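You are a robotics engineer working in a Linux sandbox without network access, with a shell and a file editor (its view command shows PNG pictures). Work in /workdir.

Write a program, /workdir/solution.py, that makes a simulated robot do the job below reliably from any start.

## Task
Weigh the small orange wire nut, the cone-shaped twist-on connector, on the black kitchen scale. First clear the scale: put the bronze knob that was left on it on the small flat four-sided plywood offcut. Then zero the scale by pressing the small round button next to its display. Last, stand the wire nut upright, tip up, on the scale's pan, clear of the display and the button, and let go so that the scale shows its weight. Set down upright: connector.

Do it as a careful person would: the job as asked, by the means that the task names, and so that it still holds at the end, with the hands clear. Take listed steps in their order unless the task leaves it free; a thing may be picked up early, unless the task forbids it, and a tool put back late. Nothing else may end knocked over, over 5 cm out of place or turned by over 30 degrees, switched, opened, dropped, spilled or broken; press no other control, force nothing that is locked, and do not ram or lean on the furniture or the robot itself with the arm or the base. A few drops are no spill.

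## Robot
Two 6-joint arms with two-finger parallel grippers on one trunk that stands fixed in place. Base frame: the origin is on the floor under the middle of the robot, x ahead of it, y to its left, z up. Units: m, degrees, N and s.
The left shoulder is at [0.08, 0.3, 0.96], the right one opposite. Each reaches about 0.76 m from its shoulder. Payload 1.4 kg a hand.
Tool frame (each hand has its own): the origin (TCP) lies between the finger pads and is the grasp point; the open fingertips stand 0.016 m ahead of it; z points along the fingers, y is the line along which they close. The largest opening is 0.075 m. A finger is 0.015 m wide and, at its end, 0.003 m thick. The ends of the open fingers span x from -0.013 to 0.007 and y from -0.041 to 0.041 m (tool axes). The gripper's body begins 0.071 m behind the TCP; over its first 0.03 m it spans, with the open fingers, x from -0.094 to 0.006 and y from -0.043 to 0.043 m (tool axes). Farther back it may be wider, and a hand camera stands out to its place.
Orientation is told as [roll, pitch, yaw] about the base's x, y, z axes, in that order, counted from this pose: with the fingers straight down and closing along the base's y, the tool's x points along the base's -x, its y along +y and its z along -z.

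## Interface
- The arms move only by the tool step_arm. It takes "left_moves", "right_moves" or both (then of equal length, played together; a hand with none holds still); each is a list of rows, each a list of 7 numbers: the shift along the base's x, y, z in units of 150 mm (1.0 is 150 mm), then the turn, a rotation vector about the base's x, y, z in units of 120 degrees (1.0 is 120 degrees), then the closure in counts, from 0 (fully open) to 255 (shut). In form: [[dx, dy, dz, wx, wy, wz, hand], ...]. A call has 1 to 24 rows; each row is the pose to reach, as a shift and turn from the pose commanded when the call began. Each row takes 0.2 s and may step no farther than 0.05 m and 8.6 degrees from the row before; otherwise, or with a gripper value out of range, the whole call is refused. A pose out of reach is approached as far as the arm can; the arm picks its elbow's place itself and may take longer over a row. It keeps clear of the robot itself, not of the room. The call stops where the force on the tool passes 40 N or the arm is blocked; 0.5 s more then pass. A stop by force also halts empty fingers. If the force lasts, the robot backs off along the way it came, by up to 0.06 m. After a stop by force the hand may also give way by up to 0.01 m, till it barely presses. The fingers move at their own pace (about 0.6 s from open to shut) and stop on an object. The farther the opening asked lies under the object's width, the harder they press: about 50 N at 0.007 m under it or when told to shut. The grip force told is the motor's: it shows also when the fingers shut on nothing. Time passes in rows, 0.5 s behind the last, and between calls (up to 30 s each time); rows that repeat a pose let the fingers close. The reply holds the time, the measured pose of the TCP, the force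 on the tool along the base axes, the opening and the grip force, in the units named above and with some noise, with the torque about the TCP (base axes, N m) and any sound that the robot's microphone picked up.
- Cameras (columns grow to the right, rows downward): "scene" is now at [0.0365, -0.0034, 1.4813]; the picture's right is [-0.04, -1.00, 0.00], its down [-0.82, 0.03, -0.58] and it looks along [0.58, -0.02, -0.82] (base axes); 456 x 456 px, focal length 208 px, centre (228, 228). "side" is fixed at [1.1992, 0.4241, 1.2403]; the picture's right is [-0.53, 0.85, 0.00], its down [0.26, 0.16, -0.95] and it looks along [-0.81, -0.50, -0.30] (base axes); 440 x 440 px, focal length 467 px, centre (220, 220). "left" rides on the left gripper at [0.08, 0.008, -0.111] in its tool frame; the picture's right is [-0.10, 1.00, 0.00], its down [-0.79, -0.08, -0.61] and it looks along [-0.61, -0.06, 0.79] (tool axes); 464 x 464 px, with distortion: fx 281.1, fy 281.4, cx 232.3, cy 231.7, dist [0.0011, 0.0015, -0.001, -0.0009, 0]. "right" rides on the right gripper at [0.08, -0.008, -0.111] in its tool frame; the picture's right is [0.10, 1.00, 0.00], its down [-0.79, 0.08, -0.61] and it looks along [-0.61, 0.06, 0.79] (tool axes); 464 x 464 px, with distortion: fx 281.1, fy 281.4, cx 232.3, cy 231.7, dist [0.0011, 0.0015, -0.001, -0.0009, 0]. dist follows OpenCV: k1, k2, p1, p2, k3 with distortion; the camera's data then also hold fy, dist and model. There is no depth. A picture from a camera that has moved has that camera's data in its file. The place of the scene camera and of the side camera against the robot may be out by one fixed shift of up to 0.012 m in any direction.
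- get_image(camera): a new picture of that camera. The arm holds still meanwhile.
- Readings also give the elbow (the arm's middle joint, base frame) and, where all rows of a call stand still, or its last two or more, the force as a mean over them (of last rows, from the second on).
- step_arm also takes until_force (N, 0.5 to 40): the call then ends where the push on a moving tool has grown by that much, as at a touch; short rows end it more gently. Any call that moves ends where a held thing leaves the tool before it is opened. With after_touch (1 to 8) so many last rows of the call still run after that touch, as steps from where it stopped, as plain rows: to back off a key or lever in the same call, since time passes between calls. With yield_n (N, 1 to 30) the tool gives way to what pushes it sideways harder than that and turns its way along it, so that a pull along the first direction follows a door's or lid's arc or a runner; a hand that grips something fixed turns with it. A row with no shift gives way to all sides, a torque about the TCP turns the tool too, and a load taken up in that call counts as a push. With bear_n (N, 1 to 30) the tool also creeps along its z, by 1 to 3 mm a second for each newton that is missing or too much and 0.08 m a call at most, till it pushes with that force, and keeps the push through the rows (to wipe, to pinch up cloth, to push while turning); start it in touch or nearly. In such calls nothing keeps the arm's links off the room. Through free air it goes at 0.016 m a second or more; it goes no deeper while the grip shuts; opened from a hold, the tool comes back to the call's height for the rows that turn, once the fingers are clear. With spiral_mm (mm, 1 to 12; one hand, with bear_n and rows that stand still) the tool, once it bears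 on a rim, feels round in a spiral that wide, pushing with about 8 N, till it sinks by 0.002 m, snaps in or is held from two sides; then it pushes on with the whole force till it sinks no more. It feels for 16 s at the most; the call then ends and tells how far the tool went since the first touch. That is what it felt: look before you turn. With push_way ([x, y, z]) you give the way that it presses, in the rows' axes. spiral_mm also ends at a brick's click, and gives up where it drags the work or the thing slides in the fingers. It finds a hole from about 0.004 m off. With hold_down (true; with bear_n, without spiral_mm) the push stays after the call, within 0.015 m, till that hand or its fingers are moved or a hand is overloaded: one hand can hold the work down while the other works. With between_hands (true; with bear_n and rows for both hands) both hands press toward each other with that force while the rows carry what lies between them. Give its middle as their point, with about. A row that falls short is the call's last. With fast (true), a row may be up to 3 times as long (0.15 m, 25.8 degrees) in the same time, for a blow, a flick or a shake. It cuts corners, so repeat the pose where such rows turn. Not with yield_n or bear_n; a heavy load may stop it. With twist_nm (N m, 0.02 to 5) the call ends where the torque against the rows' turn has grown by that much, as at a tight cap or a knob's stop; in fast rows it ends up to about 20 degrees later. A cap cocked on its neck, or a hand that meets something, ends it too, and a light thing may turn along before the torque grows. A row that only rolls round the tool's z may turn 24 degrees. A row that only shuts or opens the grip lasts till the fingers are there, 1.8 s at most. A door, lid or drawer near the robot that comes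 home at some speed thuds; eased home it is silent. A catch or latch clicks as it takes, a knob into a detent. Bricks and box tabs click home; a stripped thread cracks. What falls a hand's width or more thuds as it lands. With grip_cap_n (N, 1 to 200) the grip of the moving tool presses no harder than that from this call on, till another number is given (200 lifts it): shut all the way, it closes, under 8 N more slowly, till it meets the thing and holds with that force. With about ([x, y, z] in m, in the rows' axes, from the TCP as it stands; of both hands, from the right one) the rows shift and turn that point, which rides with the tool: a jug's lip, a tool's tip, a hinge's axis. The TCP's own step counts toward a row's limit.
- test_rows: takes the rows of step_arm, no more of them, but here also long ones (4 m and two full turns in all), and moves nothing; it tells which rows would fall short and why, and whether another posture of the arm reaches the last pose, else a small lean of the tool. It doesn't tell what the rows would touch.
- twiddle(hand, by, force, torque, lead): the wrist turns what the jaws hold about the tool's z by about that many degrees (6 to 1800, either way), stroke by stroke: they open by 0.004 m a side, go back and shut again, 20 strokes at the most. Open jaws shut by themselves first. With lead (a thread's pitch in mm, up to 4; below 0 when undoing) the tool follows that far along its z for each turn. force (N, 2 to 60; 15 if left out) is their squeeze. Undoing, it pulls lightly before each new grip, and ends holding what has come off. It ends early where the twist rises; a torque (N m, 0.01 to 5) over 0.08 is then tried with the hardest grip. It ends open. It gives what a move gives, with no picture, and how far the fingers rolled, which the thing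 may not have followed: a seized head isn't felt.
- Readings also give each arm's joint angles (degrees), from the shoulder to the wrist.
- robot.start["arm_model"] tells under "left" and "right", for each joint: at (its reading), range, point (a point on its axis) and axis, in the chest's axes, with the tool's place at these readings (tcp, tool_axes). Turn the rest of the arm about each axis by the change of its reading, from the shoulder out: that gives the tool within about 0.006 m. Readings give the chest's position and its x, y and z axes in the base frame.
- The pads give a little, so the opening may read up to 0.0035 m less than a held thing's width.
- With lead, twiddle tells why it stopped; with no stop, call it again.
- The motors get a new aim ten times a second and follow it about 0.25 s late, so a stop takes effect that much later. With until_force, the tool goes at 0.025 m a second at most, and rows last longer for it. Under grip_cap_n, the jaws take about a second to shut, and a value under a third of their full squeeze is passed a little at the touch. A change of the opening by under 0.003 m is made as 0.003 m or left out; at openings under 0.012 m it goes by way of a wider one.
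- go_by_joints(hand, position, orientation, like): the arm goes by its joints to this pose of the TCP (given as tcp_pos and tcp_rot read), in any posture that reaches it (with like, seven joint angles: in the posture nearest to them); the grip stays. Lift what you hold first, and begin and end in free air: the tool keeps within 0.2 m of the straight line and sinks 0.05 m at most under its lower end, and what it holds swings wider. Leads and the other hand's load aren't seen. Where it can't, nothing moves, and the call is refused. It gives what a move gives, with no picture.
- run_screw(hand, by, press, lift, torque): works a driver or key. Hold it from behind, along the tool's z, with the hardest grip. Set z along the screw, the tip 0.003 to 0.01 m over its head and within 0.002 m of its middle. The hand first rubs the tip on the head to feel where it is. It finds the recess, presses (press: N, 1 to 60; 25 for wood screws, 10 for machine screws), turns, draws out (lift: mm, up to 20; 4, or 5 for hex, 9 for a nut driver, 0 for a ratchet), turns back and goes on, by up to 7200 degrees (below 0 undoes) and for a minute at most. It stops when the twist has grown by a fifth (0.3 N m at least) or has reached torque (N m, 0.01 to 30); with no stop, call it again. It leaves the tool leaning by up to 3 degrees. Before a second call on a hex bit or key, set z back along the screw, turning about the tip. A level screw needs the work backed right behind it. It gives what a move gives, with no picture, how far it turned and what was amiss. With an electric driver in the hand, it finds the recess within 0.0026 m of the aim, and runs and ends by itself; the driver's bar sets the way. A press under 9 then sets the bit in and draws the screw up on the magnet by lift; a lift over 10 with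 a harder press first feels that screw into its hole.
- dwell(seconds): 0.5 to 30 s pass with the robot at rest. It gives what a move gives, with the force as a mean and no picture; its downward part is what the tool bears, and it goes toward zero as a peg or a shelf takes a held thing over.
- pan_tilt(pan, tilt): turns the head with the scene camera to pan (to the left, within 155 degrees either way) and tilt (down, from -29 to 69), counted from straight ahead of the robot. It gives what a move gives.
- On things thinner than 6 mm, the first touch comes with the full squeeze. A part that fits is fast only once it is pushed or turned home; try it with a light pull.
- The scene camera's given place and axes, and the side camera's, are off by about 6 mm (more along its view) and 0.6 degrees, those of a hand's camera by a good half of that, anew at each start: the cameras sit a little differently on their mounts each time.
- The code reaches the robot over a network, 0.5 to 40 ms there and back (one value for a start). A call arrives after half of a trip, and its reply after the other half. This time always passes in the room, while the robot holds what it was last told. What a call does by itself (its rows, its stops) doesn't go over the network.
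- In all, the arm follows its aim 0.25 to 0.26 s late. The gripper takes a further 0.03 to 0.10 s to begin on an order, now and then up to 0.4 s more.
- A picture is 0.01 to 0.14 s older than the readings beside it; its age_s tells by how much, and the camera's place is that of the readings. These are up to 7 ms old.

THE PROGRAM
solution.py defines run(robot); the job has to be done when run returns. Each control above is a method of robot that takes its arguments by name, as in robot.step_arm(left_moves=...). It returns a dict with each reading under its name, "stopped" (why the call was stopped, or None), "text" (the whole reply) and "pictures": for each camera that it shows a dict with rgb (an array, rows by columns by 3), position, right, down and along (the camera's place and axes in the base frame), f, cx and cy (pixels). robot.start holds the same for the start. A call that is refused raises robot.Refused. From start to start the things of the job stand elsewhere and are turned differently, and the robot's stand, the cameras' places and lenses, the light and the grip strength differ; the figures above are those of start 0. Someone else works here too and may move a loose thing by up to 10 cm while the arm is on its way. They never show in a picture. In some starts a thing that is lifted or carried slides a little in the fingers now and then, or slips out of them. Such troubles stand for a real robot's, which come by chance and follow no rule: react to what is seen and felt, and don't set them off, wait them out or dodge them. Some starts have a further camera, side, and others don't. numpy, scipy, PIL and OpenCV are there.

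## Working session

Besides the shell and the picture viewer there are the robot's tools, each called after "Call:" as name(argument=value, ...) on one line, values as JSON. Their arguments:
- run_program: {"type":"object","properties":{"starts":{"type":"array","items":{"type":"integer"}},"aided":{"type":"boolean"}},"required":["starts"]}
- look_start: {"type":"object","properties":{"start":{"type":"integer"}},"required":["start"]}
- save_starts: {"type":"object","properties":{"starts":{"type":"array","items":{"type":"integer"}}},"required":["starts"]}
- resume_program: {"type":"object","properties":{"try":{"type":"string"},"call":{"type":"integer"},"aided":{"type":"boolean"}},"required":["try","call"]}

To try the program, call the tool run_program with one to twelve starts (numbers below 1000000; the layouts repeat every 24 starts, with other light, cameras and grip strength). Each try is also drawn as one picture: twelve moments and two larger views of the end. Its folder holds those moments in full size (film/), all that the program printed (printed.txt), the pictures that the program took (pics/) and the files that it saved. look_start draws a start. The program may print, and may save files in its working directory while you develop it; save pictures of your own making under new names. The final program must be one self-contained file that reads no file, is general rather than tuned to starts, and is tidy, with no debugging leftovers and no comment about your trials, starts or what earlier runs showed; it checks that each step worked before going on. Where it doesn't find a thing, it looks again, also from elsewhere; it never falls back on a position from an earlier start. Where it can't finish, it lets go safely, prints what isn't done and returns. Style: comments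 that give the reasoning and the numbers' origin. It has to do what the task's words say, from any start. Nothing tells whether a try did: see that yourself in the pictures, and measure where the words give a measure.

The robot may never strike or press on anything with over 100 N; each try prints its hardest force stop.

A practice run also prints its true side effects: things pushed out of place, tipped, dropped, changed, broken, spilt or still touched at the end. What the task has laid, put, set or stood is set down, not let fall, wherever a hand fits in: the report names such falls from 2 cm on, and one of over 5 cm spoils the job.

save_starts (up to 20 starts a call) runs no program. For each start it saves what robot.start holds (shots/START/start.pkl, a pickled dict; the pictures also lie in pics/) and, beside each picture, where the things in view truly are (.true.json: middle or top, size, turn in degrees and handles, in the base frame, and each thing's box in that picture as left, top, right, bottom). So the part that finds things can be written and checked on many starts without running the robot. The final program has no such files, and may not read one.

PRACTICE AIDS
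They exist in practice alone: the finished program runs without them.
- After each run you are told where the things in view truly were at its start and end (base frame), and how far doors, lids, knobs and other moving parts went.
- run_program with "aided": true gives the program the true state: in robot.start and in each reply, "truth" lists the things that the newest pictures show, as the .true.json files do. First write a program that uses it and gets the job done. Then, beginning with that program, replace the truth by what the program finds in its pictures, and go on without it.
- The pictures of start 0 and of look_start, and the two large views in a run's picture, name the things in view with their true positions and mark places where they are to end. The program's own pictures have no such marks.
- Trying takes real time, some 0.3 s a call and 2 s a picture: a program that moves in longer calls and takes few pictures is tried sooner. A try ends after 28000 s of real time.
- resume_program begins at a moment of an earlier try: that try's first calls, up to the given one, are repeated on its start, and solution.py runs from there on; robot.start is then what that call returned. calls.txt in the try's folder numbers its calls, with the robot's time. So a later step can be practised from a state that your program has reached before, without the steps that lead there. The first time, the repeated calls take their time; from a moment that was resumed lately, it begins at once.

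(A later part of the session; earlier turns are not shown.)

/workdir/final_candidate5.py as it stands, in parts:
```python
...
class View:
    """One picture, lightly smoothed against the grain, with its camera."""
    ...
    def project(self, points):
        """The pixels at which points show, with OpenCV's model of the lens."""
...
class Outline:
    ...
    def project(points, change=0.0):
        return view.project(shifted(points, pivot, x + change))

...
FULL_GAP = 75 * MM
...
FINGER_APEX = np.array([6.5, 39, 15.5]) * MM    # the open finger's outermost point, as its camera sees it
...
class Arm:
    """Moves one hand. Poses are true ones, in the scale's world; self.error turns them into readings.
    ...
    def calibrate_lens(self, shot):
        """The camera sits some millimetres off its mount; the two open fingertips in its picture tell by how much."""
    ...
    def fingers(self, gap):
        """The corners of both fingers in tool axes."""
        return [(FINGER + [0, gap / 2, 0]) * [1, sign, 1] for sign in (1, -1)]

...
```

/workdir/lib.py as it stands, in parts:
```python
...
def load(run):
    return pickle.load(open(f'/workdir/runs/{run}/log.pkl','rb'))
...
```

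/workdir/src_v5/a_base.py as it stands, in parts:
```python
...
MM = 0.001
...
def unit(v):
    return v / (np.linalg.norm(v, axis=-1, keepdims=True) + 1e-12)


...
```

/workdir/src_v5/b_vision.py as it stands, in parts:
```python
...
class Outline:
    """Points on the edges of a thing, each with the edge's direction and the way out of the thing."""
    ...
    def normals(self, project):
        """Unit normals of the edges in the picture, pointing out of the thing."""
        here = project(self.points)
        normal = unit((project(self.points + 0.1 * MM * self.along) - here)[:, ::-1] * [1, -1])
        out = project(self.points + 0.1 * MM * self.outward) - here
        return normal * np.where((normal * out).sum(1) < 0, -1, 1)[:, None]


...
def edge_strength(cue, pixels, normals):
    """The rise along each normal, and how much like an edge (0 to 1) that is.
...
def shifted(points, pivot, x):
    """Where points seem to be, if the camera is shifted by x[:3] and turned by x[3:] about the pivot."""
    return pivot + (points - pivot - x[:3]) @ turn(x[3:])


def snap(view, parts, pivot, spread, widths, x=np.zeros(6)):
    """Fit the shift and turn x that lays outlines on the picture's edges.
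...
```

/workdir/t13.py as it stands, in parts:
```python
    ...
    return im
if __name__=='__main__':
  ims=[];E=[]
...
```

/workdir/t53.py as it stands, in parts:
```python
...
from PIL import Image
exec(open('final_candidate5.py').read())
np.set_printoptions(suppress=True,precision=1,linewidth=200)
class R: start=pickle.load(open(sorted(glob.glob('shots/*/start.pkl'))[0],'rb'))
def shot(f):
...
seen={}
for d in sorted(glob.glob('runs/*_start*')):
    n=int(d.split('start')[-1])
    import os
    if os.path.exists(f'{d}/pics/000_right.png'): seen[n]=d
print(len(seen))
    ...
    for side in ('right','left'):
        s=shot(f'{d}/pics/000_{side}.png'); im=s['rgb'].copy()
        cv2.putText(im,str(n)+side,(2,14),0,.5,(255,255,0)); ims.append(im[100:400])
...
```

View /workdir/v/m.png

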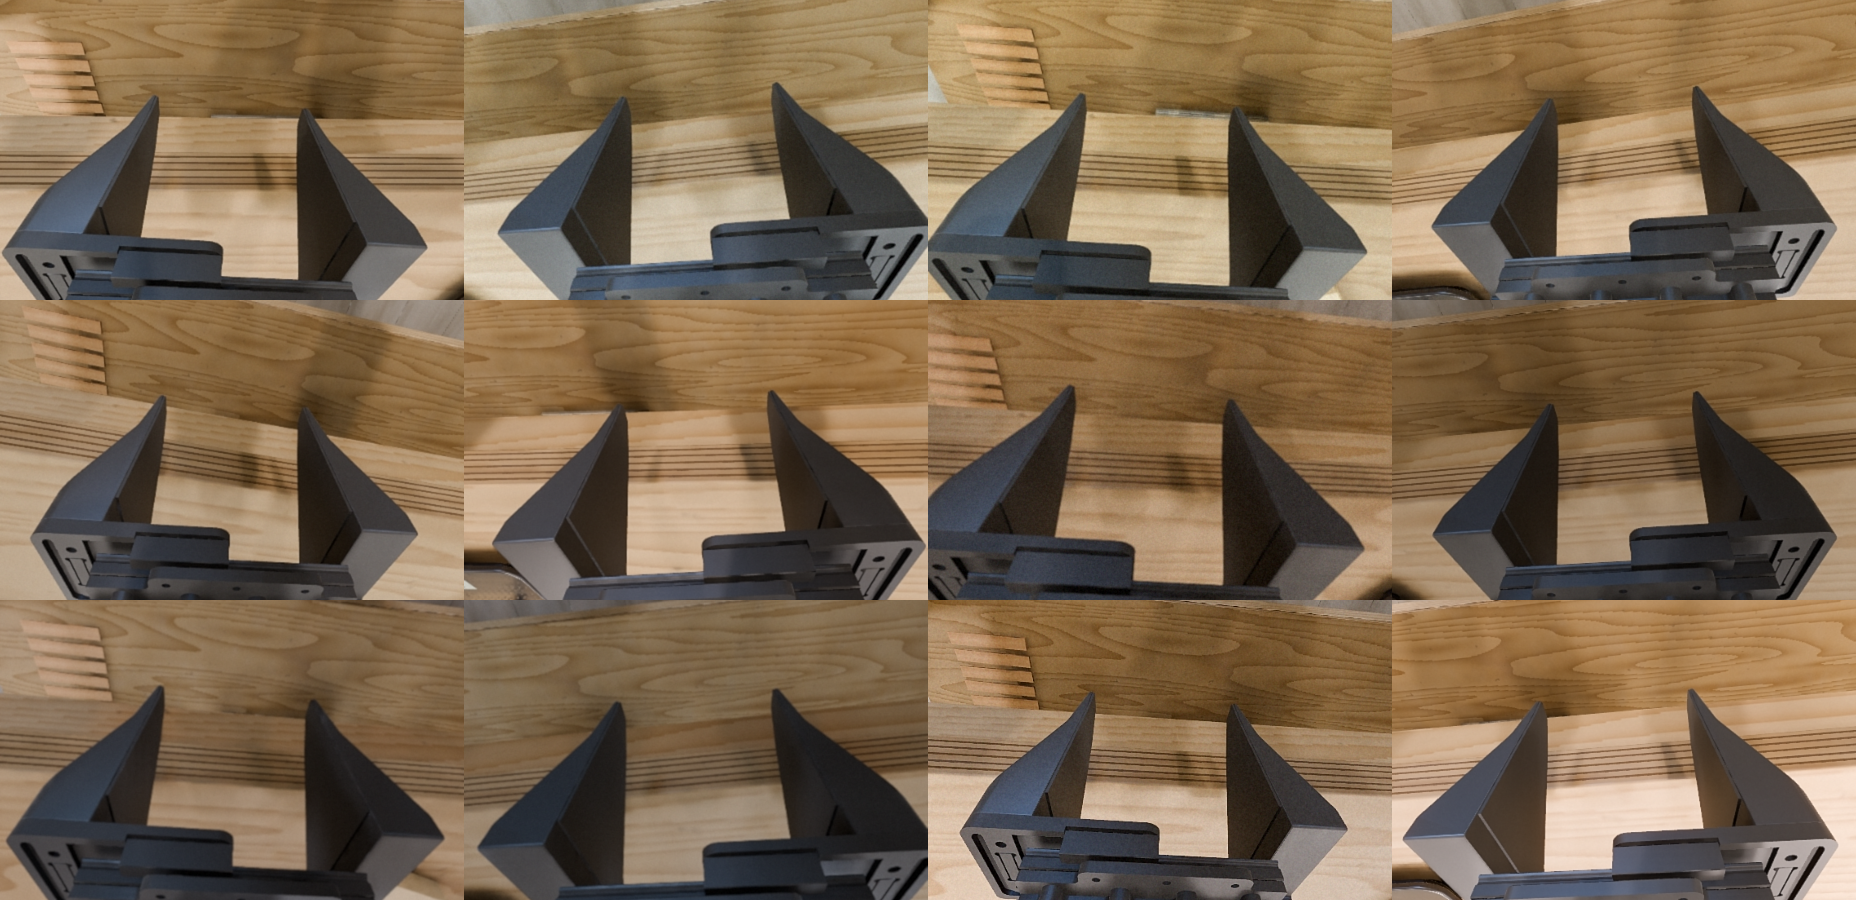

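```bash
cd /workdir && cat src/b_vision.py && cat src/c_find.py
```

```text
# ---------------------------------------------------------------- pictures and outlines

class View:
    """One picture, lightly smoothed against the grain, with its camera."""

    def __init__(self, shot):
        self.eye = np.array(shot["position"], float)
        self.axes = Rotation.from_matrix(np.array([shot["right"], shot["down"], shot["along"]]).T).as_matrix()
        self.focal = np.array([shot["f"], shot.get("fy", shot["f"])])
        self.centre = np.array([shot["cx"], shot["cy"]]) - 0.5    # pixel middles are whole numbers
        self.dist = np.array(shot.get("dist", np.zeros(5)), float)
        self.rgb = cv2.GaussianBlur(np.asarray(shot["rgb"], np.float32), (0, 0), 0.7)
        self.free = np.zeros(self.rgb.shape[:2], np.uint8)        # 1 where the own hand hides nothing
        self.free[3:-3, 3:-3] = 1
        self.match, self.seen = 0.0, 0                            # of the scale's outline, in a hand picture

    def project(self, points):
        """The pixels at which points show, with OpenCV's model of the lens."""
        local = (points - self.eye) @ self.axes
        flat = np.clip(local[..., :2] / np.maximum(local[..., 2:], MM), -3, 3)
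        x, y = flat[..., 0], flat[..., 1]
        r2 = x * x + y * y
        k1, k2, p1, p2, _ = self.dist
        bent = flat * (1 + k1 * r2 + k2 * r2 * r2)[..., None] + np.stack(
            [2 * p1 * x * y + p2 * (r2 + 2 * x * x), p1 * (r2 + 2 * y * y) + 2 * p2 * x * y], -1)
        return bent * self.focal + self.centre

    def rays(self, pixels):
        """Directions through pixels, in the camera's own axes."""
        matrix = np.array([[self.focal[0], 0, self.centre[0]], [0, self.focal[1], self.centre[1]], [0, 0, 1]])
        flat = cv2.undistortPoints(np.array(pixels, float).reshape(-1, 1, 2), matrix, self.dist)[:, 0]
        return np.c_[flat, np.ones(len(flat))]

    def shows(self, pixels):
        """Which pixels lie in the picture and aren't covered by the hand."""
        index = np.clip(np.round(pixels), 0, np.array(self.free.shape[::-1]) - 1).astype(int)
        return self.free[index[..., 1], index[..., 0]] > 0


def sample(image, pixels):
    """Bilinear values of an image at an array of pixel positions."""
    flat = np.asarray(pixels, np.float32).reshape(-1, 2)
    padded = np.resize(flat, (-(-len(flat) // 512), 512, 2))       # remap wants a picture-shaped map
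    values = cv2.remap(image, padded, None, cv2.INTER_LINEAR, borderMode=cv2.BORDER_REPLICATE)
    return values.reshape(-1, *image.shape[2:])[:len(flat)].reshape(pixels.shape[:-1] + image.shape[2:])


class Outline:
    """Points on the edges of a thing, each with the edge's direction and the way out of the thing."""

    def __init__(self, points, along, outward):
        self.points, self.along, self.outward = points, along, outward

    def __add__(self, other):
        return Outline(*(np.r_[a, b] for a, b in zip(vars(self).values(), vars(other).values())))

    def __getitem__(self, which):
        return Outline(*(a[which] for a in vars(self).values()))

    def placed(self, origin, axes):
        return Outline(origin + self.points @ axes.T, self.along @ axes.T, self.outward @ axes.T)

    def normals(self, project):
        """Unit normals of the edges in the picture, pointing out of the thing."""
        here = project(self.points)
        normal = unit((project(self.points + 0.1 * MM * self.along) - here)[:, ::-1] * [1, -1])
        out = project(self.points + 0.1 * MM * self.outward) - here
        return normal * np.where((normal * out).sum(1) < 0, -1, 1)[:, None]


def four_sided(corners, step, radius=0.0):
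    """Level outline through four corners (counter-clockwise), grown by a radius that rounds them."""
    points, outward = [], []
    for start, end in zip(corners, np.roll(corners, -1, axis=0)):
        normal, count = np.cross(unit(end - start), UP), round(np.linalg.norm(end - start) / step)
        for share in (np.arange(count) + 0.5) / count:
            outward.append(normal)
            points.append(start + share * (end - start) + radius * normal)
        for angle in (np.arange(4) + 0.5) * 90 / 4 if radius else ():
            outward.append(about_z(angle) @ normal)
            points.append(end + radius * outward[-1])
    return Outline(np.array(points), np.cross(UP, outward), np.array(outward))


def rectangle(half, step, radius=0.0):
    corners = np.array([(1, -1, 0), (1, 1, 0), (-1, 1, 0), (-1, -1, 0)]) * np.r_[half - radius, 0]
    return four_sided(corners, step, radius)


def scale_outlines(scale, eye):
    """The plate's rim and the display's frame, both with "outward" leading from dark to light.

    On the near sides the black ends at the plate's lower edge, but only from above: a flat view
    shows the dark base under it. Very near points are left out, too; the rim's bevel tells there.
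    """
    rim = rectangle(SCALE_HALF, 6 * MM, SCALE_CORNER).placed(scale.top, scale.axes)
    beyond, height = ((eye - rim.points) * rim.outward).sum(1), eye[2] - scale.top[2]
    rim.points[beyond > 0, 2] -= SCALE_PLATE
    frame = rectangle(DISPLAY_HALF, 4 * MM).placed(scale.to_world(DISPLAY_AT), scale.axes)
    frame.outward *= -1
    return rim[(height > 0.7 * beyond) & (np.linalg.norm(rim.points - eye, axis=1) > 0.08)], frame


def offcut_outline(offcut, eye):
    """The top face's edges, and the foot of the sides that face the camera."""
    top = four_sided(OFFCUT_CORNERS, 5 * MM).placed(offcut.top, offcut.axes)
    facing = (unit(eye - top.points) * top.outward).sum(1) > 0.1
    return top + top[facing].placed(-OFFCUT_HEIGHT * UP, np.eye(3))


def turned_outline(profile, foot, axis, eye):
    """Visible rings and flanks of a turned shape whose foot is at the origin, seen as if it were at foot."""
    toward = unit(eye - foot - axis * profile[-1, 0] / 2)
    rise = toward @ axis
    front = unit(toward - rise * axis)
    side, level = np.cross(axis, front), np.sqrt(max(1 - rise ** 2, 1e-9))
    parts = []

    def spoke(angle):
        return np.cos(angle) * front + np.sin(angle) * side

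    for height, radius in profile[[0, 1, -1] if len(profile) > 2 else [0, 1]]:
        for angle in np.linspace(0, 2 * np.pi, int(1.5 * radius / MM) + 8, endpoint=False):
            away = spoke(angle) + axis * (-1 if height == profile[0, 0] else 1)
            parts.append((height * axis + radius * spoke(angle), spoke(angle + np.pi / 2), away))
    for (z0, r0), (z1, r1) in zip(profile, profile[1:]):
        grazing = (r1 - r0) * rise / ((z1 - z0) * level)    # cosine of the angle where sight touches the band
        count = round(np.hypot(z1 - z0, r1 - r0) / (1.5 * MM))
        for angle in np.arccos(grazing) * np.array([1, -1]) if abs(grazing) < 1 else ():
            low, high = z0 * axis + r0 * spoke(angle), z1 * axis + r1 * spoke(angle)
            parts += [(low + (high - low) * (i + 0.5) / count, unit(high - low), spoke(angle)) for i in range(count)]
    outline = Outline(*map(np.array, zip(*parts)))
    # A point is hidden where its line of sight runs through the shape.
    sight = outline.points[:, None] + np.arange(1, 32)[:, None] * MM * toward
    height = sight @ axis
    radius = np.linalg.norm(sight - height[..., None] * axis, axis=-1)
    inside = radius < np.interp(height, *profile.T, left=-1, right=-1) - 0.3 * MM
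    return outline[~inside.any(1)]


def contrast(cue, pixels, apart):
    """The cue's change across pixels. A plain cue is known to rise outward; of colours, any change counts."""
    change = sample(cue, pixels + apart) - sample(cue, pixels - apart)
    return change if cue.ndim == 2 else np.linalg.norm(change, axis=-1)


def edge_strength(cue, pixels, normals):
    """The rise along each normal, and how much like an edge (0 to 1) that is.

    A cue is scaled so that a rise of 1 over two pixels is just clear of the grain.
    """
    rise, drift = np.maximum(contrast(cue, pixels, normals), 0), contrast(cue, pixels, normals[..., ::-1] * [1, -1])
    return rise, np.maximum(rise ** 2 - drift ** 2, 0) / (rise ** 2 + drift ** 2 + 1)


def shifted(points, pivot, x):
    """Where points seem to be, if the camera is shifted by x[:3] and turned by x[3:] about the pivot."""
    return pivot + (points - pivot - x[:3]) @ turn(x[3:])


def snap(view, parts, pivot, spread, widths, x=np.zeros(6)):
    """Fit the shift and turn x that lays outlines on the picture's edges.

    parts is a list of (outline, cue), and x has a Gaussian prior around zero with the covariance
    spread. Each outline point is drawn to the edges within the next of the widths (pixels), so
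    the fit tightens step by step. Returns x, its covariance, the match, and the number of visible
    points. The match is the share of them that ended on an edge: 0.5 to 0.9 for an outline in its
    right place, and mostly under 0.3 on wood grain or clutter.
    """
    prior = np.linalg.inv(spread)

    def project(points, change=0.0):
        return view.project(shifted(points, pivot, x + change))

    for width in widths:
        offsets = np.linspace(-2.5, 2.5, 21) * width
        information, pull, found, seen = prior.copy(), -prior @ x, 0.0, 0
        for outline, cue in parts:
            outline = outline[view.shows(project(outline.points))]
            if not len(outline.points):
                continue
            pixels, normals = project(outline.points), outline.normals(project)
            rise, likeness = edge_strength(cue, pixels[:, None] + offsets[:, None] * normals[:, None], normals[:, None])
            weight = likeness * rise ** 2 * np.exp(-0.5 * (offsets / width) ** 2) + 1e-9
            gap = weight @ offsets / weight.sum(1)
            trust = (weight * likeness).sum(1) / weight.sum(1) / (1 + (gap / width) ** 2) ** 2
            slope = np.array([((project(outline.points, change) - pixels) * normals).sum(1)
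                              for change in np.eye(6) * 1e-5]).T / 1e-5
            # Neighbouring points err together, so each counts as good to 1.5 pixels at best.
            weighted = slope.T * trust / max(1.5, width) ** 2
            information += weighted @ slope
            pull += weighted @ gap
            found, seen = found + trust.sum(), seen + len(trust)
        x = x + np.linalg.solve(information, pull)
    return x, np.linalg.inv(information), found / max(seen, 1), seen


def search(view, parts, pivot, spread):
    """The x for when the nearest edges may be the wrong ones.

    Many are drawn from the spread and rated on a blurred picture. The best eight are snapped, both from
    afar and from near by, and the one that leaves the most points on edges wins.
    """
    draws = np.random.default_rng(0).multivariate_normal(np.zeros(6), spread, 3000)
    score = np.zeros(len(draws))
    for outline, cue in parts:
        outline, cue = outline[::2], cv2.GaussianBlur(cue, (0, 0), 3)
        pixels = view.project(np.array([shifted(outline.points, pivot, x) for x in draws]))
        rise = contrast(cue, pixels, 7 * outline.normals(view.project))
        score += (np.clip(rise, -4, 4) * view.shows(pixels)).sum(1)     # clipped, so that no single edge decides
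    fits = [snap(view, parts, pivot, spread, (10, 8, 6, 5, 4, 3, 2, 2, 1.5)[skip:], start)
            for start in [np.zeros(6), *draws[np.argsort(-score)[:8]]] for skip in (0, 4)]
    return max(fits, key=lambda fit: fit[2] * fit[3])[0]


# ---------------------------------------------------------------- finding the things
# Light and colour cast vary, so things are known by their outlines. Colour only serves as a cue that
# brings out the right edges; each cue's divisor is about the size of the cameras' grain in it.

def warm_cue(view):
    """Rises from the black plate to the wood, and hardly to the plate's glare, which is grey."""
    return (view.rgb[..., 0] - 0.8 * view.rgb[..., 2]) / 6


def wood_cue(view):
    """Places edges less exactly, but red over blue isn't misled by the shadow under the plate's rim."""
    return np.log((view.rgb[..., 0] + 15) / (view.rgb[..., 2] + 15)) / 0.035 + 0.4 * warm_cue(view)


def colour_cue(view):
    """Log colours, so that dark things' edges count as much as those of light wood.

    Smooth changes are taken out: shadows, and the lamp's glare, which is as big and round as the knob.
    """
    colours = np.log(view.rgb + 20) / 0.053
    return colours - cv2.GaussianBlur(colours, (0, 0), 5)


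def orange_cue(view):
    """Red over green: 0.1 to 0.3 on wood, 0.5 and more on the nut, whatever the brightness."""
    red, green, _ = cv2.split(view.rgb)
    return np.log((red + 10) / (green + 10))


def nut_cue(view):
    """Low on bright orange alone: not on wood, nor on the nut's dim mirror image in the pan."""
    return (1.3 * view.rgb[..., 1] - view.rgb[..., 0]) / 6


def is_orange(view, foot, axis):
    """Whether a supposed nut is more orange than the bench, by about half the step from wood to nut."""
    orange = orange_cue(view)
    inside = sample(orange, view.project(foot + np.linspace(5, 22, 8)[:, None] * MM * axis))
    return np.median(inside) > np.median(orange[view.free > 0]) + 0.18


def bench_map(view, image, height, step):
    """The image laid out on a level plane in front of the robot, and that plane's points."""
    xs, ys = np.arange(0.33, 1.0, step), np.arange(-0.75, 0.75, step)
    points = np.stack(np.broadcast_arrays(xs[:, None], ys, height), -1)
    return sample(image, view.project(points)), points


def peaks(score, points, count, apart):
    """Indices of the best places within the arms' reach, no two of them closer than apart."""
    # The manual puts the shoulders at x = 0.08, y = +-0.3, with a reach of 0.76 m.
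    from_shoulder = np.hypot(points[..., 0] - 0.08, np.abs(points[..., 1]) - 0.3)
    score, found = np.where((from_shoulder < 0.8) & (points[..., 0] > 0.4), score, -np.inf), []
    for _ in range(count):
        found.append(np.unravel_index(score.argmax(), score.shape))
        score[np.linalg.norm(points - points[found[-1]], axis=-1) < apart] = -np.inf
    return found


def rectangles(view, image, half, height, band, count):
    """Slabs of the given size that are higher in the image than the band along each side, with their scores.

    The weakest side counts most, so that a long edge or a corner of something else doesn't score.
    """
    step = 2.5 * MM
    plan, points = bench_map(view, image, height, step)
    reach = int((np.linalg.norm(half) + band) / step) + 1
    cells = np.moveaxis(np.mgrid[-reach:reach + 1, -reach:reach + 1], 0, -1) * step
    yaws, scores = np.arange(-90, 90, 5), []
    for yaw in yaws:
        local, sides = cells @ about_z(yaw)[:2, :2], []
        for axis, sign in ((0, 1), (0, -1), (1, 1), (1, -1)):
            over = sign * local[..., axis] - half[axis]
            beside = np.abs(local[..., 1 - axis]) < half[1 - axis] - step
            inner, outer = beside & (over < 0) & (over > -2 * band), beside & (over > 0) & (over < band)
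            sides.append(cv2.filter2D(plan, -1, np.float32(inner / inner.sum() - outer / outer.sum())))
        scores.append(np.min(sides, 0) + 0.25 * np.mean(sides, 0))
    best, which = np.max(scores, 0), np.argmax(scores, 0)
    return [(best[i], Slab(points[i], yaws[which[i]], half)) for i in peaks(best, points, count, half[1])]


def fit_slab(view, slab, parts, spread, widths, start=np.zeros(6)):
    """The slab shifted and turned till its outline lies on the edges, the match and the points seen."""
    x, _, match, seen = snap(view, parts, slab.top, spread, widths, start)
    return Slab(shifted(slab.top, slab.top, x), slab.yaw - np.degrees(x[5]), slab.half), match, seen


def spread_of(level, height, tilt=0.01, yaw=0.01):
    """Covariance of a shift and turn, from its standard deviations."""
    return np.diag([level, level, height, *np.radians([tilt, tilt, yaw])]) ** 2


def scale_parts(view, scale, rim_cue):
    """The scale's outlines with their cues. The display is grey-green on black, so plain green shows it."""
    return list(zip(scale_outlines(scale, view.eye), (rim_cue(view), view.rgb[..., 1] / 12)))


def find_scale(view):
    """The scale in a head picture: a dark rectangle with the display at one end."""
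    warm = warm_cue(view)
    dark = -np.clip(warm / np.percentile(warm, 70), 0, 0.6)     # clipped, so that all wood counts alike
    spread, widths = spread_of(0.02, 0.02, yaw=6), (2, 2, 1.5, 1, 1, 0.7, 0.7, 0.7)
    fits = [fit_slab(view, slab, scale_parts(view, slab, warm_cue), spread, widths)
            for _, rough in rectangles(view, dark, SCALE_HALF, BENCH_GUESS + SCALE_HEIGHT, 12 * MM, 3)
            for slab in rough.both_ways()]
    scale, match, _ = max(fits, key=lambda fit: fit[1] * fit[2])
    if match < 0.5:
        raise Failure("the scale is nowhere to be seen")
    return scale


def fit_offcut(view, roughs, lost):
    """The best fit of the offcut near any of some rough places, and its match, less if under half of it shows.

    lost is for hand pictures: away from the scale, a hand may be off by 2 cm and 3 degrees.
    """
    fits, cue = [], 1.5 * colour_cue(view)
    spread = spread_of(10 * MM, 5 * MM, 1.5, 4) if lost else spread_of(6 * MM, 2 * MM, yaw=6)
    for rough in roughs:
        outline = offcut_outline(rough, view.eye)
        start = search(view, [(outline, cue)], rough.top, spread) if lost else np.zeros(6)
        offcut, match, seen = fit_slab(view, rough, [(outline, cue)], spread, (1.2, 1, 1, 0.8), start)
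        fits.append((offcut, match * min(1, 2 * seen / len(outline.points))))
    return max(fits, key=lambda fit: fit[1])


def track_offcut(view, offcut):
    """The offcut from right above, and its match.

    So near, its edges are faint, and a search might settle on the bench's grain instead. It is only
    snapped, then, by the few millimetres that a hand is off once it has taken its bearings.
    """
    parts = [(offcut_outline(offcut, view.eye), 1.5 * colour_cue(view))]
    widths = 10, 8, 6, 5, 4, 3, 2, 2, 1.5, 1.2, 1, 1, 0.8
    return fit_slab(view, offcut, parts, spread_of(4 * MM, 2 * MM, 1, 1.5), widths)[:2]


def offcut_guesses(view, scale):
    """Pale, plain patches of the offcut's shape in a head picture, the likeliest first."""
    pale, guesses = np.log(view.rgb[..., 1] + 10), []
    height = scale.top[2] - SCALE_HEIGHT + OFFCUT_HEIGHT
    for paler, rough in rectangles(view, pale, OFFCUT_HALF, height, 8 * MM, 30):
        # The plywood's face varies by 3 % at most, the bench's grain by more.
        mottle = sample(pale, view.project(rough.to_world(grid(*(OFFCUT_HALF - 10 * MM), 4 * MM)))).std()
        if scale.outside(rough.top) > 0 and mottle < 0.1:
            offcut, match = fit_offcut(view, rough.both_ways(), lost=False)
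            guesses.append((match + 0.5 * min(paler, 0.3) - 3 * mottle, offcut))
    return [offcut for score, offcut in sorted(guesses, key=lambda guess: -guess[0])[:3] if score > 0.35]


def nut_guesses(view, scale):
    """Small orange spots in a head picture, the likeliest first."""
    step, bench = 2 * MM, scale.top[2] - SCALE_HEIGHT
    plan, points = bench_map(view, orange_cue(view), bench + NUT[-1, 0] / 2, step)
    around = np.hypot(*np.mgrid[-13:14, -13:14]) * step
    # Measured against the most orange of its surroundings, a pencil or a handle doesn't stand out.
    spot = cv2.GaussianBlur(plan, (0, 0), 1) - cv2.dilate(plan, np.uint8((around > 22 * MM) & (around < 26 * MM)))
    return [np.r_[points[i][:2], bench] for i in peaks(spot, points, 3, 30 * MM) if spot[i] > 0.08]


def search_turned(view, profile, axis, feet, cue):
    """Among many places for a turned shape's foot, the best one of each 4 cm cell, the best first."""
    found, cells = [], np.round(feet[:, :2] / 0.04).astype(int)
    for cell in np.unique(cells, axis=0):
        places = feet[(cells == cell).all(1)]
        outline = turned_outline(profile, places.mean(0), axis, view.eye)[::2]
        normals = outline.placed(places.mean(0), np.eye(3)).normals(view.project)
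        pixels = view.project(places[:, None] + outline.points)
        likeness = edge_strength(cue, pixels, normals)[1]
        score = (likeness * view.shows(pixels)).mean(1)
        found.append((score.max(), places[score.argmax()]))
    return [foot for score, foot in sorted(found, key=lambda item: -item[0])]


def fit_turned(view, profile, axis, foot, cue):
    """A turned shape's foot fitted to the edges near a rough place, and its match; fingers may hide 60 % of it."""
    outline = turned_outline(profile, foot, axis, view.eye).placed(foot, np.eye(3))
    x, _, match, seen = snap(view, [(outline, cue)], foot, spread_of(5 * MM, 3 * MM), (2, 1.5, 1, 1, 1, 0.8))
    return foot - x[:3], match * min(1, 2.5 * seen / len(outline.points))


def track_turned(view, profile, axis, foot, reach, cue):
    """The same, after a search across the line of sight; the distance then comes from the apparent size."""
    sight = unit(foot - view.eye)
    side = unit(np.cross(UP, sight))
    across = grid(reach, 0.7 * reach, 0.8 * MM) @ np.array([side, np.cross(sight, side), sight])
    rough = search_turned(view, profile, axis, foot + across, 1.5 * cv2.GaussianBlur(cue, (0, 0), 1))
    return max((fit_turned(view, profile, axis, place, cue) for place in [foot] + rough[:3]), key=lambda fit: fit[1])


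def fit_camera(view, scale, spread, lost):
    """The shift and turn of a hand camera that lays the scale's outline on the picture, as snap gives them.

    lost is for after a long move, when the outline may be many pixels off.
    """
    parts = scale_parts(view, scale, wood_cue)
    if lost:
        rough = search(view, parts, view.eye, spread)
    else:
        rough = snap(view, parts, view.eye, spread, (6, 5, 4, 3, 2, 2))[0]
    return snap(view, scale_parts(view, scale, warm_cue), view.eye, spread, (1.5, 1.5, 1, 1, 1), rough)
```

```bash
cd /workdir && md5sum solution.py final_candidate5.py && cat > t54.py <<'EOF'
import sys, os, pickle, glob, json, numpy as np, cv2
from PIL import Image
exec(open('final_candidate5.py').read())
np.set_printoptions(suppress=True,precision=1,linewidth=200)
class R: start=pickle.load(open(sorted(glob.glob('shots/*/start.pkl'))[0],'rb'))
def shot(f):
    s=json.load(open(f[:-4]+'.json')); s['rgb']=np.array(Image.open(f).convert('RGB')); return s
seen={}
for d in sorted(glob.glob('runs/*_start*')):
    n=int(d.split('start')[-1])
    if os.path.exists(f'{d}/pics/000_right.png') and n not in seen: seen[n]=d
if __name__=='__main__':
    ims=[]
    for n,side in [(1044,'right'),(1044,'left'),(1064,'right')]:
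        a=Arm(R,side); s=shot(f'{seen[n]}/pics/000_{side}.png'); a.calibrate_lens(s)
        v=View(s); v.eye,v.axes=a.lens_true,a.lens_axes
        for sg,c in zip((1,-1),a.fingers(FULL_GAP)):
            u=v.project(FINGER_APEX*[1,sg,1]); S=5; M=np.array([[S,0,300-S*u[0]],[0,S,60-S*u[1]]]); im=cv2.warpAffine(s['rgb'],M,(600,560),flags=cv2.INTER_CUBIC)
            im=np.uint8(255*(im/255.)**0.7)
            p=v.project(c)@M[:,:2].T+M[:,2]
            for i,j in ((0,1),(0,2),(1,3),(3,4),(2,6),(0,5)):
                cv2.line(im,tuple(np.int32(p[i])),tuple(np.int32(p[j])),(0,255,0),1)
            cv2.circle(im,(300,60),2,(255,0,0),-1); cv2.putText(im,str(n)+side,(2,14),0,.5,(255,255,0)); ims.append(im)
    cv2.imwrite('v/m.png',np.vstack([np.hstack(ims[i::2]) for i in range(2)])[...,::-1])
EOF
python3 t54.py
```

```text
c12bd5dca5fc09e796b7e1b954183637  solution.py
c12bd5dca5fc09e796b7e1b954183637  final_candidate5.py
```

View /workdir/v/m.png

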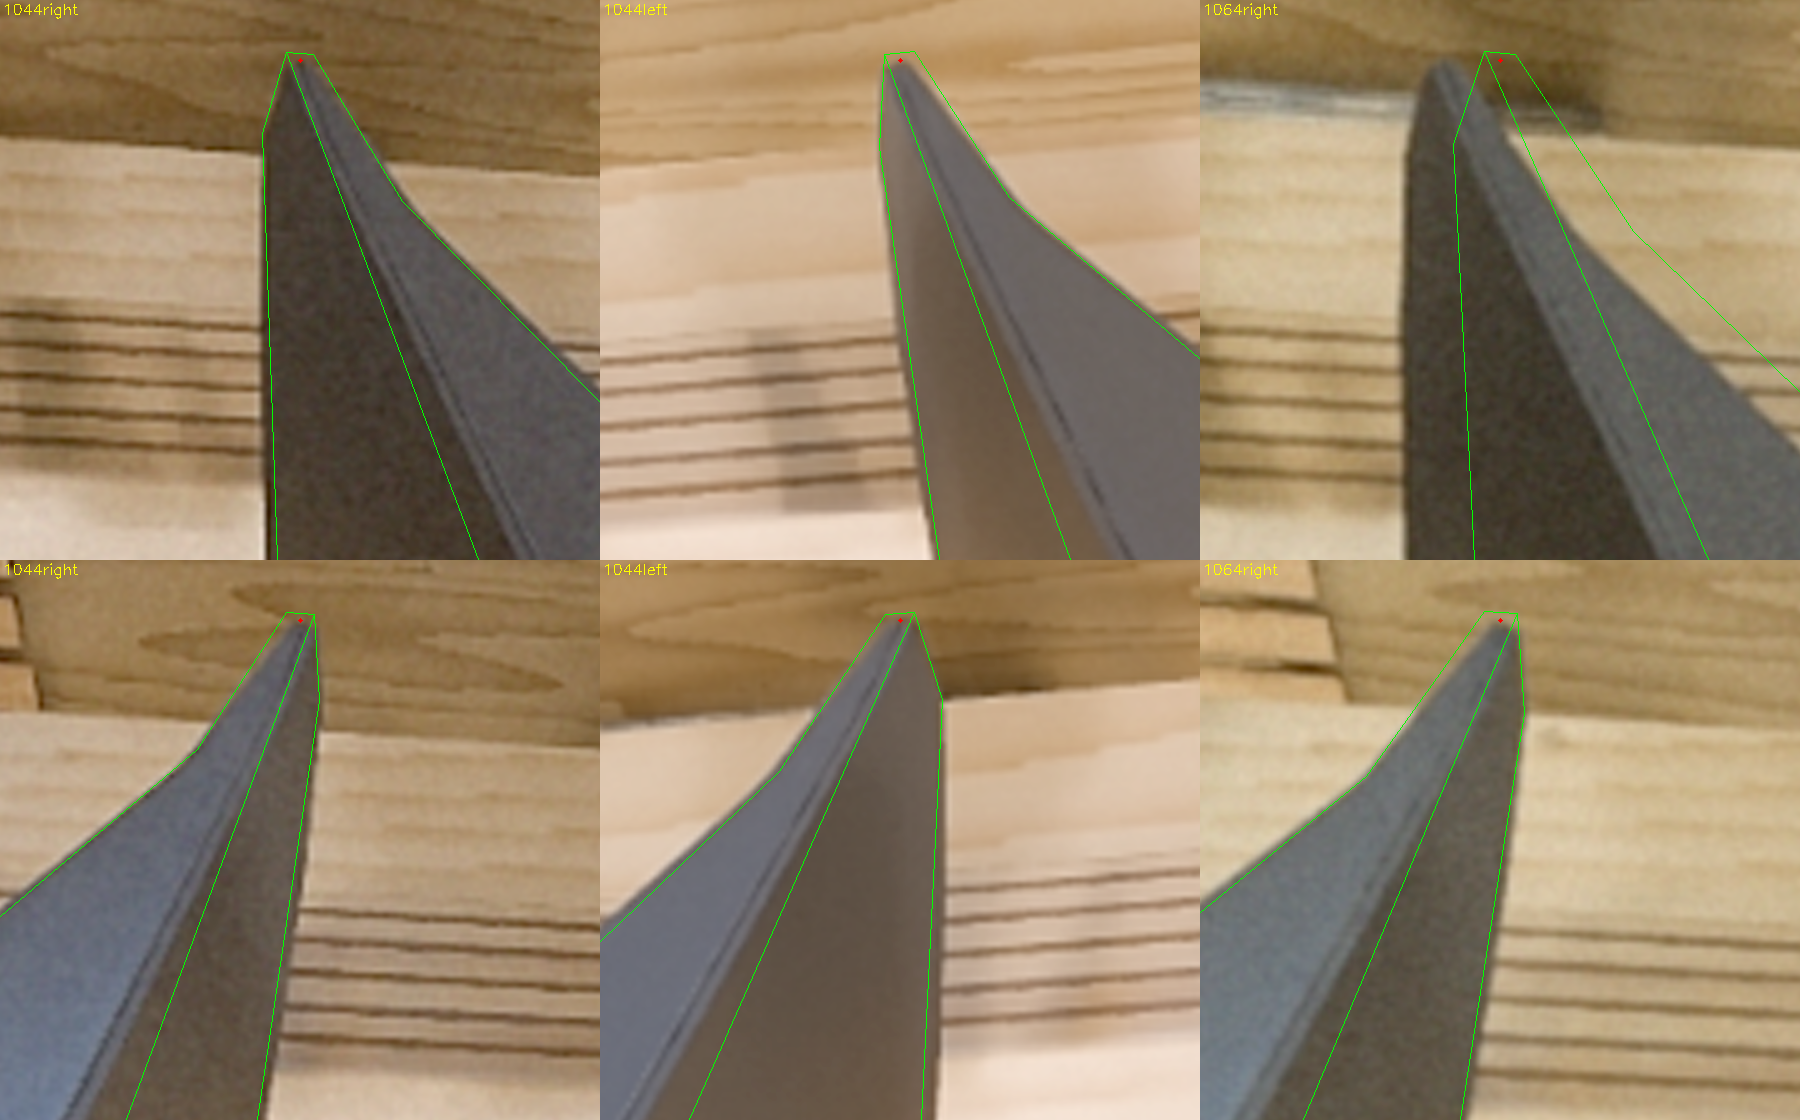

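```bash
cd /workdir && cat > t55.py <<'EOF'
from t54 import *
from scipy.optimize import least_squares
pics=[]
for n,d in seen.items():
    for side in ('right','left'):
        s=shot(f'{d}/pics/000_{side}.png')
        a=Arm(R,side); a.calibrate_lens(s); pics.append((n,side,s,a.lens.copy(),a.lens_axes.copy(),a.lens_true.copy()))
print(len(pics))
def edges(inner,outer,gap=FULL_GAP,step=2*MM):
    parts=[]
    for sign in (1,-1):
        for line,out in ((inner,-1),(outer,1)):
            line=(line+[0,gap/2,0])*[1,sign,1]
            for (a,b),count in zip(zip(line,line[1:]),COUNTS[out]):
                parts+=[(a+(b-a)*(i+.5)/count,unit(b-a),(0,out*sign,0)) for i in range(count)]
    return Outline(*(np.array(p,float) for p in zip(*parts)))
COUNTS={-1:(5,24),1:(12,16)}
def unpack(p):
    p=p*MM
    return (np.array([(p[0],0,p[1]),(p[2],0,p[3]),(p[4],0,-30*MM)]),np.array([(7*MM,p[5],15*MM),(7*MM,p[6],p[7]),(7*MM,p[8],-45*MM)]))
p0=np.array([7,15.5,-4,16,-32.6,2.3,6,-10,19.4])
def cue_of(v): return np.log(v.rgb[...,0]+20)/0.053
SP=np.diag(np.r_[4*MM,4*MM,4*MM,np.radians([.35,.35,.35])])**2
if __name__=='__main__':
    views=[]
    for n,side,s,lens,ax,lt in pics:
        v=View(s); v.eye,v.axes=lens,ax; views.append((v,cue_of(v)))
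    X=[np.r_[lt-lens,0,0,0] for n,side,s,lens,ax,lt in pics]
    p=p0.copy()
    for it in range(14):
        o=edges(*unpack(p)); H=np.eye(9)*1.0; g=(p0-p)*1.0; res=[]; M=[]
        ds=[edges(*unpack(p+0.01*e)).points for e in np.eye(9)]
        for k,(v,cue) in enumerate(views):
            x,_,m,_=snap(v,[(o,cue)],v.eye,SP,(3,2,1.5,1,1) if it==0 else (1,),X[k]); X[k]=x; M.append(m)
            if m<0.6: continue
            pr=lambda P,c=0.: v.project(shifted(P,v.eye,x+c))
            px,nr=pr(o.points),o.normals(pr); w=1.5 if it<3 else 1; off=np.linspace(-2.5,2.5,21)*w
            rise,lk=edge_strength(cue,px[:,None]+off[:,None]*nr[:,None],nr[:,None]); wt=lk*rise**2*np.exp(-.5*(off/(w*1.5))**2)+1e-9
            gap=wt@off/wt.sum(1); tr=(wt*lk).sum(1)/wt.sum(1)/(1+(gap/w)**2)**2
            Jp=np.array([((pr(d)-px)*nr).sum(1)/0.01 for d in ds]).T
            Jx=np.array([((pr(o.points,c)-px)*nr).sum(1)/1e-5 for c in np.eye(6)*1e-5]).T
            W=tr/1.5**2; Hx=(Jx.T*W)@Jx+np.linalg.inv(SP); Hpx=(Jp.T*W)@Jx; gx=(Jx.T*W)@gap-np.linalg.inv(SP)@x
            H+=(Jp.T*W)@Jp-Hpx@np.linalg.solve(Hx,Hpx.T); g+=(Jp.T*W)@gap-Hpx@np.linalg.solve(Hx,gx); res.append(gap)
        p=p+np.linalg.solve(H,g); A=np.array(X)
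        print(it,np.round(p,2).tolist(),'match',np.round(np.percentile(M,[0,5,50]),2).tolist(),'rms',round(np.sqrt(np.mean(np.square(res))),2),'mean',A[:,:3].mean(0)*1e3,np.round(np.degrees(A[:,3:].mean(0)),2).tolist(),'sd',A[:,:3].std(0)*1e3,np.round(np.degrees(A[:,3:].std(0)),2).tolist())
    print(np.round(np.mean(res,0),1).reshape(2,-1))
    pickle.dump((p,X),open('finger_fit.pkl','wb'))
EOF
time python3 t55.py
```

```text
266
0 [7.02, 15.92, -5.92, 15.54, -37.06, 1.55, 6.13, -11.52, 19.73] match [0.39, 0.66, 0.7] rms 0.74 mean [ 0.8  0.2 -2.7] [0.01, 0.05, -0.01] sd [2.9 2.  3.2] [0.09, 0.04, 0.05]
1 [6.96, 16.81, -6.91, 16.34, -38.65, 1.5, 6.28, -11.58, 20.17] match [0.32, 0.53, 0.62] rms 0.51 mean [ 0.4  0.2 -1.4] [0.02, 0.02, -0.01] sd [2.8 2.  3.2] [0.1, 0.05, 0.06]
2 [6.96, 16.68, -7.27, 16.04, -38.6, 1.47, 6.34, -12.01, 20.18] match [0.32, 0.55, 0.63] rms 0.46 mean [-0.   0.2  0.1] [0.02, 0.02, -0.01] sd [2.8 2.  3.2] [0.1, 0.06, 0.06]
3 [6.99, 15.7, -7.33, 14.82, -37.78, 1.36, 6.44, -13.04, 19.87] match [0.37, 0.74, 0.8] rms 0.31 mean [-0.2  0.2  0.7] [0.02, 0.01, -0.01] sd [2.8 2.  3.3] [0.11, 0.06, 0.07]
4 [6.99, 15.61, -7.47, 14.4, -37.68, 1.29, 6.44, -13.33, 19.74] match [0.42, 0.79, 0.83] rms 0.28 mean [-0.3  0.2  0.5] [0.02, 0.01, -0.01] sd [2.8 2.  3.3] [0.12, 0.06, 0.08]
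5 [6.98, 15.69, -7.56, 14.29, -37.7, 1.28, 6.45, -13.35, 19.74] match [0.44, 0.8, 0.84] rms 0.28 mean [-0.3  0.2  0.2] [0.02, 0.0, -0.01] sd [2.8 2.  3.3] [0.12, 0.06, 0.08]
6 [6.98, 15.75, -7.59, 14.27, -37.72, 1.29, 6.45, -13.33, 19.76] match [0.45, 0.82, 0.87] rms 0.27 mean [-0.3  0.2  0.1] [0.02, 0.0, -0.01] sd [2.8 2.  3.3] [0.12, 0.06, 0.08]
7 [6.97, 15.76, -7.61, 14.26, -37.72, 1.29, 6.45, -13.33, 19.77] match [0.46, 0.83, 0.87] rms 0.27 mean [-0.3  0.2  0.1] [0.03, 0.0, -0.01] sd [2.8 2.  3.3] [0.12, 0.06, 0.08]
8 [6.97, 15.77, -7.62, 14.25, -37.72, 1.3, 6.45, -13.33, 19.77] match [0.46, 0.83, 0.87] rms 0.27 mean [-0.3  0.2  0.1] [0.03, 0.0, -0.01] sd [2.8 2.  3.3] [0.12, 0.06, 0.08]
9 [6.97, 15.77, -7.62, 14.25, -37.72, 1.3, 6.46, -13.33, 19.78] match [0.46, 0.83, 0.87] rms 0.27 mean [-0.3  0.2  0.1] [0.03, 0.0, -0.01] sd [2.8 2.  3.3] [0.12, 0.06, 0.08]
10 [6.97, 15.77, -7.62, 14.24, -37.72, 1.3, 6.46, -13.33, 19.78] match [0.46, 0.83, 0.87] rms 0.27 mean [-0.3  0.2  0.1] [0.03, 0.0, -0.01] sd [2.8 2.  3.3] [0.12, 0.06, 0.08]
11 [6.97, 15.78, -7.63, 14.24, -37.72, 1.3, 6.46, -13.33, 19.78] match [0.45, 0.83, 0.87] rms 0.27 mean [-0.3  0.2  0.1] [0.03, 0.0, -0.01] sd [2.8 2.  3.3] [0.12, 0.06, 0.08]
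12 [6.97, 15.78, -7.63, 14.24, -37.72, 1.3, 6.46, -13.33, 19.78] match [0.45, 0.83, 0.87] rms 0.27 mean [-0.3  0.2  0.1] [0.03, 0.0, -0.01] sd [2.8 2.  3.3] [0.12, 0.06, 0.08]
13 [6.97, 15.78, -7.63, 14.24, -37.72, 1.3, 6.46, -13.33, 19.78] match [0.45, 0.83, 0.87] rms 0.27 mean [-0.3  0.2  0.1] [0.03, 0.0, -0.01] sd [2.8 2.  3.3] [0.12, 0.06, 0.08]
[[ 0.5 -0.1  0.   0.1 -0.1 -0.4 -0.3 -0.2 -0.1 -0.   0.1  0.2  0.2  0.2  0.2  0.2  0.2  0.1  0.1  0.1  0.1 -0.  -0.1 -0.1 -0.1 -0.2 -0.2 -0.2 -0.3  0.6 -0.  -0.  -0.  -0.  -0.  -0.  -0.  -0.  -0.
  -0.   0.   0.  -0.  -0.  -0.  -0.  -0.  -0.  -0.   0.   0.   0.   0.  -0.   0.  -0.  -0. ]
 [ 0.7 -0.1  0.   0.1 -0.2 -0.4 -0.3 -0.2 -0.1 -0.   0.1  0.2  0.3  0.3  0.2  0.2  0.2  0.2  0.2  0.1  0.1  0.  -0.  -0.1 -0.1 -0.1 -0.2 -0.2 -0.3  0.6 -0.1 -0.1 -0.  -0.  -0.  -0.  -0.   0.  -0.
  -0.   0.1  0.  -0.  -0.  -0.  -0.   0.   0.   0.   0.   0.1  0.   0.1  0.1  0.1  0.1  0. ]]
real	0m24.463s
user	0m22.180s
sys	0m2.154s
```

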